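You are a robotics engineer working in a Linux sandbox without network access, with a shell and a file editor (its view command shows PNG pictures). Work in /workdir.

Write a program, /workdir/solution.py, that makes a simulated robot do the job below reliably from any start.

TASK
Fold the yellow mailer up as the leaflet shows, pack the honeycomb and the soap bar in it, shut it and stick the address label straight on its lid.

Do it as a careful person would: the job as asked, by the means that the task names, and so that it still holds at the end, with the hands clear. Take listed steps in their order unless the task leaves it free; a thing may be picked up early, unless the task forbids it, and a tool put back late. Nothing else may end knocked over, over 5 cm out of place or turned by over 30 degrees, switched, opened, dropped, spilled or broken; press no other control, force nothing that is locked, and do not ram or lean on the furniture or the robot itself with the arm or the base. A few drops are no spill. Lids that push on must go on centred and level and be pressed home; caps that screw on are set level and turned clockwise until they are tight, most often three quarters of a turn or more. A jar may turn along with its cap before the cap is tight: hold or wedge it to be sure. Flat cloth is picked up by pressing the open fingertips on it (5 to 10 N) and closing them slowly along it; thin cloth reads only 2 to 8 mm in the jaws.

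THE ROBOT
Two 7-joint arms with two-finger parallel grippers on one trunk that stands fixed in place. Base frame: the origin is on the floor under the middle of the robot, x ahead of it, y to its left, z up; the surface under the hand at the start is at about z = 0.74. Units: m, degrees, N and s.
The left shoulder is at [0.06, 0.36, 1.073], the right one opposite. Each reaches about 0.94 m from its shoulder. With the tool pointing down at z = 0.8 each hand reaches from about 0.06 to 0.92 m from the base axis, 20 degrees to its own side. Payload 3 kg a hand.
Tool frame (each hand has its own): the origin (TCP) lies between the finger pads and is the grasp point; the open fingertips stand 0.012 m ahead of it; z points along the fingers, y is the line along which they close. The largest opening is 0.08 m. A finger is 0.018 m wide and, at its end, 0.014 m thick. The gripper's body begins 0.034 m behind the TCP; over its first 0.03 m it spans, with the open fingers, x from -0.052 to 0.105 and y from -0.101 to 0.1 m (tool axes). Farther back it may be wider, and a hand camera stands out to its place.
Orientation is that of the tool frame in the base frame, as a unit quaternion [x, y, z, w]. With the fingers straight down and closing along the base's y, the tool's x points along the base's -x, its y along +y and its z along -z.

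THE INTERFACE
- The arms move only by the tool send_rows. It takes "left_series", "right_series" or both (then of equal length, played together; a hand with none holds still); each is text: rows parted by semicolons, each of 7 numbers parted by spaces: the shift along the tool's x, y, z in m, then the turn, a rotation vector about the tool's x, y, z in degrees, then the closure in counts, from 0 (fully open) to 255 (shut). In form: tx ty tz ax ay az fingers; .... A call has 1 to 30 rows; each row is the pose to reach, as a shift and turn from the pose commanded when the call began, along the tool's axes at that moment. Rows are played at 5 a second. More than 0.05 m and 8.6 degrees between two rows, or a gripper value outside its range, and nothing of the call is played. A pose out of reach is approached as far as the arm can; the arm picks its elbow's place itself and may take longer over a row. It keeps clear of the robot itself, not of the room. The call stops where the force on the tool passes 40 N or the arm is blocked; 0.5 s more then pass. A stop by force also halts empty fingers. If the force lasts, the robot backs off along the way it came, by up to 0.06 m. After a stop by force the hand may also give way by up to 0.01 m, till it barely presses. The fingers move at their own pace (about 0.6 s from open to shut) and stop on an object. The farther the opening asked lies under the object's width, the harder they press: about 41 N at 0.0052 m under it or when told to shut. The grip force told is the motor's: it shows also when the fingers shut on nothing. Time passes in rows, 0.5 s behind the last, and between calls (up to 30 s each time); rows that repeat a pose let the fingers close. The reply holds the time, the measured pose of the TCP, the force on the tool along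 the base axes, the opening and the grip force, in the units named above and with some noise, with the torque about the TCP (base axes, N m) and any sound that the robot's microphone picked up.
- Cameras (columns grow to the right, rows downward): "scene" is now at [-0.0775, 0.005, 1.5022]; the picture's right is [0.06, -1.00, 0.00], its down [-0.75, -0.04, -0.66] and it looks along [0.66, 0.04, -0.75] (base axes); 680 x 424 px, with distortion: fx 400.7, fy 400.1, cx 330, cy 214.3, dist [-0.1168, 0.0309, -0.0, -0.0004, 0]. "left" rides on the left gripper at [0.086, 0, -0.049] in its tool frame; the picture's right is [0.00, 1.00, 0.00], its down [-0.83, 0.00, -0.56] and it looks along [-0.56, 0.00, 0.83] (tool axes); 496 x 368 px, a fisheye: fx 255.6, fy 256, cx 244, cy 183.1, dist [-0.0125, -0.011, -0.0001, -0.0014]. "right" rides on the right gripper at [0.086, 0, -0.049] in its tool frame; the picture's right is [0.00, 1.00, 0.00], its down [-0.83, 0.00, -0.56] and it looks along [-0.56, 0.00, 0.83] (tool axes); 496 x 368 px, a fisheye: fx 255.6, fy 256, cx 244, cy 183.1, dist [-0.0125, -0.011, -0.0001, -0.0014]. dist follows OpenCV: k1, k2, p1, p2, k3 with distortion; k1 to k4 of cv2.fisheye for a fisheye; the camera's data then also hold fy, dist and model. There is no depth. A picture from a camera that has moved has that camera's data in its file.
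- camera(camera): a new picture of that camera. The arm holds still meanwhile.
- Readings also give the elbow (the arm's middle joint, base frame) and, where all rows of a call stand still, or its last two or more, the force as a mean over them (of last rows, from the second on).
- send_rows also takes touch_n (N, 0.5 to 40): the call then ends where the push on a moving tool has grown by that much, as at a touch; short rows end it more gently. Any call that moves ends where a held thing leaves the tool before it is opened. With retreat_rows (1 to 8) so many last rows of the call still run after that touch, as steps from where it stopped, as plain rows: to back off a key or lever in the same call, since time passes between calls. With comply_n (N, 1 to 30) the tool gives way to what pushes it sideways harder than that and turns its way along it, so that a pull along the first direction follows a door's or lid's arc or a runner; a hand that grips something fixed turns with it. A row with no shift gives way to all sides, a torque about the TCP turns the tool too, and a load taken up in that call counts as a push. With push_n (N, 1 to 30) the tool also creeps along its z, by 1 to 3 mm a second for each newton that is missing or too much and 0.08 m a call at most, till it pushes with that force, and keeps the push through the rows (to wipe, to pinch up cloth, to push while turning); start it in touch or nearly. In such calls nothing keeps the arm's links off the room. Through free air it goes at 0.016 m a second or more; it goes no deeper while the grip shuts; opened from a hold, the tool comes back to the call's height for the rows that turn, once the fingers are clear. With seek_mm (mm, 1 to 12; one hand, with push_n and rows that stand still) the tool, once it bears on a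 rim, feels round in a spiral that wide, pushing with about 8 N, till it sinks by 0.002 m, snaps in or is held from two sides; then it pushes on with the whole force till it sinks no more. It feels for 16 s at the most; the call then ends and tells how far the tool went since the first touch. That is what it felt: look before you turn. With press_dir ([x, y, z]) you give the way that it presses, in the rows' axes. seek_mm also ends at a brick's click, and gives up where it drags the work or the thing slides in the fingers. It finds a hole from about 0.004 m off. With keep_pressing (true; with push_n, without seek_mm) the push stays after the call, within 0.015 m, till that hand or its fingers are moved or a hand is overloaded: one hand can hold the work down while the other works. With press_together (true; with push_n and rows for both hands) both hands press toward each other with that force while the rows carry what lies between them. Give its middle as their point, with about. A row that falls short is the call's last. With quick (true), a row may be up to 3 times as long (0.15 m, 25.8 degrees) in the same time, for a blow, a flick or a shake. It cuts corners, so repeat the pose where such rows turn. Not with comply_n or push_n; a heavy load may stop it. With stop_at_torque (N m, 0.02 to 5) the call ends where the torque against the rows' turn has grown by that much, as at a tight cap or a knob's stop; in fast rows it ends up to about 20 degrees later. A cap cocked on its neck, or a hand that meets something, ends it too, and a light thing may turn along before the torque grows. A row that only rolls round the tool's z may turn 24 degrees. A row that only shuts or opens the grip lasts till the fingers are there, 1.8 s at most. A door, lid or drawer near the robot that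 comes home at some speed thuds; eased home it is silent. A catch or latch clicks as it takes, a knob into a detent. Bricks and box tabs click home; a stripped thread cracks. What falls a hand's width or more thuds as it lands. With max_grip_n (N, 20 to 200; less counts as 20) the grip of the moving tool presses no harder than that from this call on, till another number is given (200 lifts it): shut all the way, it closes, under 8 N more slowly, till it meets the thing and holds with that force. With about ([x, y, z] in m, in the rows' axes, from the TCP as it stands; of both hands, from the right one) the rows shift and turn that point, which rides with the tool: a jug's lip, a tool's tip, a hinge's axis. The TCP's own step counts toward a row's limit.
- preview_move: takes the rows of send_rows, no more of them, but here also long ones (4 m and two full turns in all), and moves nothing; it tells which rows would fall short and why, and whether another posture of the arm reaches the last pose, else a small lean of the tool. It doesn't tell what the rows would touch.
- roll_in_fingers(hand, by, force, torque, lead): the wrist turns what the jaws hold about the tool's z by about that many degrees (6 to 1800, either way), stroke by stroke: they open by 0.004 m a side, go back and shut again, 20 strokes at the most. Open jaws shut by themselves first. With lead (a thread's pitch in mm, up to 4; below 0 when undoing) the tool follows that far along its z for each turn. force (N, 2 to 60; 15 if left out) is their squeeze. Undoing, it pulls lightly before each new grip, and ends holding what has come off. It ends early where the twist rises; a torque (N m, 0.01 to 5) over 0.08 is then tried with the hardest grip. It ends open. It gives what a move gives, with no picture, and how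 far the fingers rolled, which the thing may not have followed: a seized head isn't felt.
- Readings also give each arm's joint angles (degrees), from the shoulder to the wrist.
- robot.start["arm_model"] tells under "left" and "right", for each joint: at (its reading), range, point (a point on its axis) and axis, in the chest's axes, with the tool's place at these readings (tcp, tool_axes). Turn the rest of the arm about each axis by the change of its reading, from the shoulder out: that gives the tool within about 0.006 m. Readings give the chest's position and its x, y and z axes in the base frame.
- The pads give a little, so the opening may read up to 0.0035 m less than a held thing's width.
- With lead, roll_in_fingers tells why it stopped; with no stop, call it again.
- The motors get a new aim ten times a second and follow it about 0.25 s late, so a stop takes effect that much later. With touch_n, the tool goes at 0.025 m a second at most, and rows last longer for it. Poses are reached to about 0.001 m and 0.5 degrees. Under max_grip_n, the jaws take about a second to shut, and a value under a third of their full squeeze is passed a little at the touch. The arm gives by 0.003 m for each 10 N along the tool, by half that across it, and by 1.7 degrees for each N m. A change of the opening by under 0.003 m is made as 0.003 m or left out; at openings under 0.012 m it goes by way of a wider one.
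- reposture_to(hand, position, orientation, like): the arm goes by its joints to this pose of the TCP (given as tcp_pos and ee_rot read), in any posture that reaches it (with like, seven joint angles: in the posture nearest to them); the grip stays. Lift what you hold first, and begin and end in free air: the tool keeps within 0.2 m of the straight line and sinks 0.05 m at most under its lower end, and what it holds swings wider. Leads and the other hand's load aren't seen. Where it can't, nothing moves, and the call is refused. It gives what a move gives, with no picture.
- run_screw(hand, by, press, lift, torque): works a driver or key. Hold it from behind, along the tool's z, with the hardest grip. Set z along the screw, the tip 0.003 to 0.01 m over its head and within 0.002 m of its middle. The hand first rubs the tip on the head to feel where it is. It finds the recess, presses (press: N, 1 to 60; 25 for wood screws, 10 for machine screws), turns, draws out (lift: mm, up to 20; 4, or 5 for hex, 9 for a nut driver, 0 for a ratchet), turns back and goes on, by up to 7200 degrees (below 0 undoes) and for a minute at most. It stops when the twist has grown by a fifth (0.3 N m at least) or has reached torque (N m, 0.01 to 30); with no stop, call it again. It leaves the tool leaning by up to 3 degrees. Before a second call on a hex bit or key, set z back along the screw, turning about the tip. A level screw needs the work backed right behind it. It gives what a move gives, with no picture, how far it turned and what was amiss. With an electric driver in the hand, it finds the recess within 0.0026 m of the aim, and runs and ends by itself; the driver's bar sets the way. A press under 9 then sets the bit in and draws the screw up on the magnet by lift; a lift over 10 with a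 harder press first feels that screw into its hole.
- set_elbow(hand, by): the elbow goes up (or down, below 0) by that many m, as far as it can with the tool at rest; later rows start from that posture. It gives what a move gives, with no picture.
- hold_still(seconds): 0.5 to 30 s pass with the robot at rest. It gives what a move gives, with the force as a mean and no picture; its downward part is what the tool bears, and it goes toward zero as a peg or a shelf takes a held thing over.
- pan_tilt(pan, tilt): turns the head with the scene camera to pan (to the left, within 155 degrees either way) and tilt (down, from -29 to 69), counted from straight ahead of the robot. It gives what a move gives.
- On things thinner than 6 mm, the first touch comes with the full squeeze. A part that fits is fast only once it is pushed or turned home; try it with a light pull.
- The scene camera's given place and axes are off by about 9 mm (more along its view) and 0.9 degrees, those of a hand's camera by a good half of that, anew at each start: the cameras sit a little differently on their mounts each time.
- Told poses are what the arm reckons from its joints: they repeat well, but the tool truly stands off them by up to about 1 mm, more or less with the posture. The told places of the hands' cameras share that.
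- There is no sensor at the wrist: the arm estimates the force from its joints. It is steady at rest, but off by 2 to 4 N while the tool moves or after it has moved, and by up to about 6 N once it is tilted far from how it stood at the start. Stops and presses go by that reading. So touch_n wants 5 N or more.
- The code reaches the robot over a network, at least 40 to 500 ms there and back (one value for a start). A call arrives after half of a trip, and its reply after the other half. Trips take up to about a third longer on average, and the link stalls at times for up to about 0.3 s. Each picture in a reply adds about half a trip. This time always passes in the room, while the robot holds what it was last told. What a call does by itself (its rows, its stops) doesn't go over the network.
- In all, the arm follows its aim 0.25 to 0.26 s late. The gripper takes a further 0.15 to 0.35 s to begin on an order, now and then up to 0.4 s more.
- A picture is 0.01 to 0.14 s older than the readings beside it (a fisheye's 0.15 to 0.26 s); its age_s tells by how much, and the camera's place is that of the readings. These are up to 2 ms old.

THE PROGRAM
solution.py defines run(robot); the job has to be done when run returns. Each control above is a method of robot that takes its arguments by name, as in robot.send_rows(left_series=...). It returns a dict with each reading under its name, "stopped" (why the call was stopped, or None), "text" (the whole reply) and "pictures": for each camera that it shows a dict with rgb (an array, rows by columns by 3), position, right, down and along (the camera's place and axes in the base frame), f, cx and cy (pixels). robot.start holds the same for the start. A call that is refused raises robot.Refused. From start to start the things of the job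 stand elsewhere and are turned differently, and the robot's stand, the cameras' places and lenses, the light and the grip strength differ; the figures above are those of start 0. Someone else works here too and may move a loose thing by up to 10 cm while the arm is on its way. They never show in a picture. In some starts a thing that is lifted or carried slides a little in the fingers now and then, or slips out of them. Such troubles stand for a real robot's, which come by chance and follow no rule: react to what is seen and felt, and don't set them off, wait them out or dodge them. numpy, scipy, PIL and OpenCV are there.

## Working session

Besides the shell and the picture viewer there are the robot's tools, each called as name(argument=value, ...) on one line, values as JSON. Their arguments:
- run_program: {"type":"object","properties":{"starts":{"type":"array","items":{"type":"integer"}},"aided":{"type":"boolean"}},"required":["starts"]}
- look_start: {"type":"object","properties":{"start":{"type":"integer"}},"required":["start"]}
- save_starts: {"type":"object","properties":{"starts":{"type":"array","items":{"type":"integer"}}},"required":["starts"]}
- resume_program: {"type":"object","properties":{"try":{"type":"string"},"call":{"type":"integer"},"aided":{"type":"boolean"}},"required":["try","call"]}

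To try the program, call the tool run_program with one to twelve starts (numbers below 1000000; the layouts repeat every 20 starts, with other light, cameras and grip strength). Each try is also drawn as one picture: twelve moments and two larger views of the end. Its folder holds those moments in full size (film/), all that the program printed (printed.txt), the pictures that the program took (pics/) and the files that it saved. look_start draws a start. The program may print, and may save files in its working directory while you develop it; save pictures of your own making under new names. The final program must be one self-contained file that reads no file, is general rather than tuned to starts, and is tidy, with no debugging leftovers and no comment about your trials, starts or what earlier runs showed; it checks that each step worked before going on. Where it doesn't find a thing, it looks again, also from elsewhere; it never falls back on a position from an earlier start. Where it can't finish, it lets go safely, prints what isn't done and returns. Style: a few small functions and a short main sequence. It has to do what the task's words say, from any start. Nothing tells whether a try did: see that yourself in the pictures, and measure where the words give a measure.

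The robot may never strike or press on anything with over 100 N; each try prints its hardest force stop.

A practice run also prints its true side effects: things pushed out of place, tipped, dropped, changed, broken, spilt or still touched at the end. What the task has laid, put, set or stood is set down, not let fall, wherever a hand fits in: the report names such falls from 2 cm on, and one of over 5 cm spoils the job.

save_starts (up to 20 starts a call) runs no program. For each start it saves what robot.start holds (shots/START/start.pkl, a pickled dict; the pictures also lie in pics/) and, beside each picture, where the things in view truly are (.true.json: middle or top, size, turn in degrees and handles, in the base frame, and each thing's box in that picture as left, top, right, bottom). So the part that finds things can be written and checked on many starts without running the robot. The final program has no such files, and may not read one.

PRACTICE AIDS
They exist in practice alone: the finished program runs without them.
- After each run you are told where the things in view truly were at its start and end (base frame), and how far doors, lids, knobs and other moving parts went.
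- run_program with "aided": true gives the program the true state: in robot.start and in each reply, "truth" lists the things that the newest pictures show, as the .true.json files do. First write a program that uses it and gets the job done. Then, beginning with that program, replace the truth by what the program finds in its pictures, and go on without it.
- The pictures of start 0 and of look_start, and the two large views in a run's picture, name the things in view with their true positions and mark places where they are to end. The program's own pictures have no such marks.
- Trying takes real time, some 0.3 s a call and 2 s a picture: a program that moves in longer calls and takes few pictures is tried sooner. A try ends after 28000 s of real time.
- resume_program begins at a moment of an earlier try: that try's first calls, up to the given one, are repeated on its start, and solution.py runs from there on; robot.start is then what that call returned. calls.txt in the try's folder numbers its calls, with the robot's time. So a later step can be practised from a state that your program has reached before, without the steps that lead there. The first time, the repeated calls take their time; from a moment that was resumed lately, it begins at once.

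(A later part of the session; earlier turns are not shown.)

```bash
cd /workdir; ls; wc -l dev/*.py | tail -60; cat dev/lib0.py dev/lib1.py dev/lib2.py
```

```text
dev
pics
runs
shots
solution.py
start0
   46 dev/e10.py
   20 dev/e11.py
   17 dev/e12.py
   43 dev/e13.py
   18 dev/e14.py
   42 dev/e15.py
    7 dev/e16.py
   14 dev/e17.py
   10 dev/e18.py
   14 dev/e19.py
   21 dev/e2.py
   16 dev/e20.py
   13 dev/e21.py
   16 dev/e22.py
    8 dev/e23.py
   13 dev/e24.py
   13 dev/e25.py
   16 dev/e26.py
   14 dev/e27.py
   12 dev/e28.py
   14 dev/e29.py
   14 dev/e3.py
   14 dev/e30.py
   14 dev/e31.py
    9 dev/e32.py
   12 dev/e33.py
    9 dev/e34.py
   15 dev/e35.py
   13 dev/e36.py
   12 dev/e37.py
    7 dev/e38.py
   29 dev/e4.py
   30 dev/e5.py
   27 dev/e6.py
   24 dev/e7.py
   39 dev/e8.py
   14 dev/e9.py
   12 dev/g1.py
   10 dev/g10.py
   13 dev/g11.py
    8 dev/g12.py
    9 dev/g2.py
   19 dev/g3.py
    5 dev/g4.py
   21 dev/g5.py
   10 dev/g6.py
    6 dev/g7.py
   12 dev/g8.py
   17 dev/g9.py
  116 dev/geo.py
   12 dev/k1.py
   44 dev/kin.py
   57 dev/lib0.py
   70 dev/lib1.py
   71 dev/lib2.py
  121 dev/lib3.py
   83 dev/lib4.py
   13 dev/v1.py
   20 dev/vis0.py
 1446 total
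import numpy as np, json, time, os, sys
from scipy.spatial.transform import Rotation as Rot, Slerp
import cv2
np.set_printoptions(precision=4, suppress=True, linewidth=160)

def unit(v):
    v=np.asarray(v,float); return v/np.linalg.norm(v)
def frame(z, y):
    z=unit(z); y=np.asarray(y,float); y=unit(y-z*(y@z)); return np.column_stack([np.cross(y,z),y,z])
def rot(axis,deg): return Rot.from_rotvec(unit(axis)*np.radians(deg)).as_matrix()
DOWN=frame([0,0,-1],[0,1,0])

EZ=1.04
class Bot:
    keep=True
    def __init__(s, robot):
        s.r=robot; s.last=robot.start; s.cmd={}; s.grip={}
        for h in ('left','right'):
            s.sync(h); s.grip[h]=int(np.clip(round(255*(1-s.last[h+'_opening']/0.08)),0,255))
    def pose(s,h):
        return np.array(s.last[h+'_tcp_pos']), Rot.from_quat(s.last[h+'_ee_rot']).as_matrix()
    def sync(s,h): s.cmd[h]=s.pose(h)
    def interp(s,h,ways,step,astep):
        p,R=s.cmd[h]; out=[]; g=s.grip[h]
        for w in ways:
            q,Q=np.asarray(w[0],float),w[1]
            if len(w)>2: g=w[2]
            rv=Rot.from_matrix(R.T@Q).as_rotvec()
            n=max(1,int(np.ceil(max(np.linalg.norm(q-p)/step,np.degrees(np.linalg.norm(rv))/astep))))
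            for i in range(1,n+1): out.append((p+(q-p)*i/n,R@Rot.from_rotvec(rv*i/n).as_matrix(),g))
            p,R=q,Q
        return out
    def text(s,h,rows):
        p,R=s.cmd[h]
        return '; '.join(' '.join('%.5f'%v for v in np.r_[R.T@(q-p),Rot.from_matrix(R.T@Q).as_rotvec(degrees=True)])+' %d'%g for q,Q,g in rows)
    def go(s,step=0.04,astep=8,left=None,right=None,**kw):
        P={h:s.interp(h,w,step,astep) for h,w in (('left',left),('right',right)) if w}
        n=max(len(v) for v in P.values())
        for h in P: P[h]+= [P[h][-1]]*(n-len(P[h]))
        i=0
        while i<n:
            j=i+1
            while j<min(n,i+24) and all(Rot.from_matrix(s.cmd[h][1].T@P[h][j][1]).magnitude()<(0.4 if s.last[h+'_joint angles'][5]<60 else 0.8) for h in P): j+=1
            s.last=s.r.send_rows(**{h+'_series':s.text(h,P[h][i:j]) for h in P},**kw); i=j
            for h in P:
                q,Q,g=P[h][j-1]; s.cmd[h]=(q,Q); s.grip[h]=g
            if s.last['stopped']:
                for h in ('left','right'): s.sync(h)
                break
            if 'short by' in s.last['text']:
                for h in ('left','right'):
                    if h+' hand out of reach' in s.last['text']: s.sync(h)
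                break
            for h in P:
                e=s.last[h+'_elbow'][2]-EZ
                if s.keep and e>0.035 and s.last[h+'_joint angles'][5]<60: s.last=s.r.set_elbow(hand=h,by=-float(e))
        return s.last
TIP=0.012
JQ=[]
SHORT={'front wall':'F','back wall':'B','left front ear':'lfe','right front ear':'rfe','left back ear':'lbe','right back ear':'rbe','left outer wall':'Lo','left wall top':'Lt','left inner wall':'Li','right outer wall':'Ro','right wall top':'Rt','right inner wall':'Ri','lid':'lid','left lid wing':'lw','right lid wing':'rw','tuck flap':'tuck'}
def truth(r): return {t['name']:t for t in r.get('truth',[])}
HIDE=[]
def tstr(r):
    T=truth(r); s=' '.join('%s=%.0f'%(v,T['yellow mailer '+k]['now']) for k,v in SHORT.items() if v not in HIDE and 'yellow mailer '+k in T and abs(T['yellow mailer '+k]['now'])>=0.5)
    m=T.get('yellow mailer')
    if m: s+=' | %s y%.0f t%.0f'%(m['centre'],m['yaw'],m['tilt'])
    return s
class Box:
    def __init__(s,x,y,yaw,z=0.74):
        s.o=np.array([x,y,z]); s.R=rot([0,0,1],yaw); s.yaw=yaw
    def p(s,u,v,w): return s.o+s.R@np.array([u,v,w])/1000
    def inv(s,p): return s.R.T@(np.asarray(p)-s.o)*1000
    def tip(s,uvw,z=(0,0,-1),y=(1,0,0),g=None):
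        R=s.R@frame(z,y); p=s.p(*uvw)-R[:,2]*TIP
        return (p,R) if g is None else (p,R,g)
def true_box(r):
    T=truth(r); m=T['yellow mailer']; yaw=m['yaw']; c=np.array(m['centre'])
    a=T.get('yellow mailer left outer wall'); b=T.get('yellow mailer right outer wall')
    if a and b:
        d=np.array(b['pivot'])-np.array(a['pivot']); y2=np.degrees(np.arctan2(d[1],d[0])); y2=yaw+(y2-yaw+180)%360-180
        yaw=np.clip(y2,yaw-.5,yaw+.5); c=(c+np.array(a['pivot'])+np.array(b['pivot']))/3
    return Box(c[0],c[1],yaw)
def show(b,B,tag,hands=('left','right')):
    r=b.last; s='%-8s t%.0f '%(tag,r['t'])
    for h in hands:
        p,R=b.pose(h); s+='%s%s F%s '%(h[0],np.round(B.inv(p+R[:,2]*TIP),1).tolist(),np.round(B.R.T@np.array(r[h+'_contact_force']),1).tolist())
    print(s,tstr(r))
    ex=[l for l in r['text'].split('\n') if not any(l.startswith(k) for k in ('t:','left_','right_','chest','head','left joints allow','right joints allow'))]
    if ex: print('      !',' / '.join(ex)[:400])
def lean(az,deg):
    """tool z for a hand that leans by deg toward azimuth az (box frame)"""
    a,d=np.radians(az),np.radians(deg); return (-np.sin(d)*np.cos(a),-np.sin(d)*np.sin(a),-np.cos(d))
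def show2(b,B,tag,h):
    r=b.last; p,R=b.pose(h); e=Rot.from_matrix(R@b.cmd[h][1].T).as_rotvec(degrees=True)
    print('   ',tag,h,'rot err',np.round(B.R.T@e,2).tolist(),'pos err',np.round(B.R.T@(p-b.cmd[h][0])*1000,1).tolist(),'M',np.round(B.R.T@np.array(r[h+'_moment']),2).tolist(),'q',r[h+'_joint angles'])
def sind(a): return np.sin(np.radians(a))
def cosd(a): return np.cos(np.radians(a))
def hand(az,lam,cam=0):
    """tool axes in the box frame: leaning lam toward azimuth az, camera turned cam from that side"""
    d=np.array([cosd(az),sind(az),0]); z=np.array(lean(az,lam)); x=d*cosd(lam)-np.array([0,0,1])*sind(lam)
    x=rot(-z,cam)@x
    return np.column_stack([x,np.cross(z,x),z])
def at(B,pt,H,off=(0,0,12),g=None):
    R=B.R@H; p=B.p(*pt)-R@np.array(off)/1000
    return (p,R) if g is None else (p,R,g)
def where(b,B,h,off=(0,0,12)):
    p,R=b.pose(h); return B.inv(p+R@np.array(off)/1000)
def sh(b,B,tag):
    r=b.last; s='%-7s'%tag
    for h in ('left','right'):
        p,R=b.pose(h); s+=' %s e%s F%s'%(h[0],np.round(B.R.T@(p-b.cmd[h][0])*1000).astype(int).tolist(),np.round(B.R.T@np.array(r[h+'_contact_force'])).astype(int).tolist())
    print(s.replace(', ',','),tstr(r),flush=True)
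    if JQ: print('      q',*[np.round(r[h+'_joint angles']).astype(int).tolist() for h in JQ])
    ex=[l for l in r['text'].split('\n') if not any(l.startswith(k) for k in ('t:','left_','right_','chest','head','left joints allow','right joints allow','stops so far'))]
    if ex: print('      !',' / '.join(ex)[:300])

def tilt(E,lam=0): return rot((1,0,0),90-E)@hand(0,lam)
def ang(b,n): return truth(b.last)['yellow mailer '+n]['now']
def wall(s,E,lam=0): return rot((1,0,0),90-E)@hand(0 if s>0 else 180,lam)
def look(b):
    b.last=dict(b.last,truth=b.r.camera(camera='scene')['truth']); return true_box(b.last)
def edge(Bk,F,push=0):
    e=np.array([61.5-123*cosd(Bk)-62*cosd(Bk+F),123*sind(Bk)+62*sind(Bk+F)]); return e+push*unit(np.array([61.5,0])-e)
def repost(b,h,p,R,like):
    b.last=b.r.reposture_to(hand=h,position=[float(x) for x in p],orientation=[float(x) for x in Rot.from_matrix(R).as_quat()],like=like); b.sync(h)
def home(b):
    for h,s in (('left',1),('right',-1)): repost(b,h,(0.5,0.4*s,1.0),rot((0,0,1),-90)@hand(90+90*s,0),[-104,54,106,140,-54,72,-55])
def lag(b,h): return b.pose(h)[0]-b.cmd[h][0]
def feel(b,h,goal,n=5):
    """move toward goal till something stops the hand; True if it did"""
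    d=unit(goal[0]-b.cmd[h][0])
    for _ in range(4):
        b.go(step=0.002,touch_n=n,**{h:[goal]})
        if not b.last['stopped']: return False
        p=b.pose(h)[0]; k=(p-goal[0])@d+0.002
        b.go(**{h:[(goal[0]+d*k,goal[1])]*2})
        if -lag(b,h)@d>0.001: return True
    return False
HH=hand(0,22); LOW=(9,0,12); GU=-30
def lift_front(b,B):
    hv=190
    def lp(v,w,E=87,g=None,o=80): return at(B,(GU,v,w),wall(-1,E),(0,-o/2,12),g)
    def pt(t):
        v,w=edge(39*t,14*t**.5,P+t); return lp(v,W+w,np.interp(t,[0,.3,1],[87,74,66]))
    def cmd(): return B.inv(b.cmd['left'][0]+b.cmd['left'][1]@[0,-0.04,0.012])
    b.go(right=[at(B,(GU,hv,150),HH,LOW,255),at(B,(GU,hv,12),HH,LOW)],left=[lp(-128,150,87,0),lp(-128,4)])
    for _ in range(3):
        creep(b,'left',lp(-128,-6))
        W=where(b,B,'left',(0,-40,12))[2]+0.3
        b.go(step=0.003,right=[at(B,(GU,hv,-5),HH,LOW)],left=[lp(-128,W+1),lp(-125,W+.5),lp(-123,W)])
        creep(b,'left',lp(-108,W),0.002,0.0042); P=cmd()[1]+123.5
        b.go(step=0.012,left=[pt(x) for x in (.01,.04,.1,.2,.3)]); sh(b,B,'catch W%.1f P%.1f'%(W,P))
        if (B.R.T@lag(b,'left'))[1]<-0.002: break
        b.go(left=[lp(-130,35),lp(-128,4)])
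    b.go(step=0.012,left=[pt(x) for x in np.linspace(.3,1,11)[1:]]); sh(b,B,'lift')
    b.go(step=0.02,left=[pt(x) for x in (.85,.7,.55,.4)]+[lp(-135,35,62),lp(-135,11,58),lp(-116,11,58)]); sh(b,B,'back')
    creep(b,'left',lp(-88,11,58),0.003); v=cmd()[1]; sh(b,B,'under %.0f'%v)
    b.go(step=0.008,left=[lp(v+2,27,58)])
    b.go(step=0.008,right=[at(B,(GU,hv,8),HH,LOW)])
    b.go(left=[lp(v+2,27,58,255*(1-o/80)) for o in (64,48,32,20,10,0,0,0,0)]); sh(b,B,'grip'); print(b.last['left_opening'],b.last['left_finger_force'])
    b.go(right=[at(B,(GU,hv,60),HH,LOW)])
    return b.last['left_opening']>0.001
def gp(B,s,be,E,g=None,dr=0): return at(B,(GU,61.5-(123-dr)*cosd(be)-s*cosd(E),1.5+(123-dr)*sind(be)+s*sind(E)),wall(-1,E),(0,0,0),g)
def fold_back(b,B):
    b.go(step=0.02,left=[gp(B,58,0,60)])
    creep(b,'left',gp(B,35,0,60),0.002); sh(b,B,'touch')
    s=(where(b,B,'left',(0,0,0))[2]-0.7)/sind(60); print('s',s)
    b.go(left=[gp(B,s,0,60)],right=[at(B,(45,200,60),HH,LOW),at(B,(45,200,12),HH,LOW)])
    b.go(step=0.004,right=[at(B,(45,200,-4),HH,LOW)]); sh(b,B,'hold')
    def EE(x): return 60+x*.4
    b0=0
    for be in (30,60,80,100):
        b.go(step=0.01,left=[gp(B,s,x,EE(x),dr=3) for x in range(b0+5,be+1,5)]); sh(b,B,'b%d'%be); b0=be
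        if 'short by' in b.last['text']: return
    b.go(right=[at(B,(45,200,30),HH,LOW),at(B,(200,200,100),HH,LOW),at(B,(330,100,220),HH,LOW)]); sh(b,B,'free')
    for be in (115,130,145,155):
        b.go(step=0.01,left=[gp(B,s,x,EE(x),dr=4) for x in range(b0+5,be+1,5)]); sh(b,B,'b%d'%be); b0=be
        if b.last['stopped']: break
    b.go(step=0.01,left=[gp(B,s,x,EE(x),dr=1) for x in range(b0-5,84,-5)]); sh(b,B,'back')
    b.go(step=0.01,left=[gp(B,s,x,56+x*.42) for x in range(80,-1,-5)]); sh(b,B,'down')
    b.go(left=[gp(B,s,0,x) for x in range(60,91,5)]); sh(b,B,'up')
    return s
def creep(b,h,goal,step=0.0015,give=0.002):
    p=b.cmd[h][0]; d=unit(goal[0]-p); n=int(np.ceil(np.linalg.norm(goal[0]-p)/step))
    for i in range(1,n+1):
        b.go(**{h:[(p+(goal[0]-p)*i/n,goal[1])]})
        if -lag(b,h)@d>give or b.last['stopped']: return True
    return False
def hold_pose(B,s,E=90,roll=0,g=None,d=44,back=0):
    """hand s (+1 right) on the front wall; the box rolled onto its far side crease by roll"""
    Q=rot((0,1,0),-s*roll); o=np.array([-s*88.5,0,1.5]); H=Q@wall(s,E,25)
    return at(B,o+Q@(np.array([s*55,-61.5-d*cosd(E),1.5+d*sind(E)])-o),H,(0,0,back),g)
def ear_pose(B,s,a,back,wallang=90,r=40,h=42,lam=30,az=0):
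    """shut fingertip of hand s against an ear folded to a"""
    k=np.hypot(9*sind(a),14*cosd(a))+3
    x=85+r*cosd(a)+k*sind(a); t=r*sind(a)-k*cosd(a)
    v=61.5+h*cosd(wallang)-t*sind(wallang); w=1.5+h*sind(wallang)+t*cosd(wallang)
    return at(B,(s*x,v if back else -v,w),hand(az if s>0 else 180-az,lam),(0,0,12))
```

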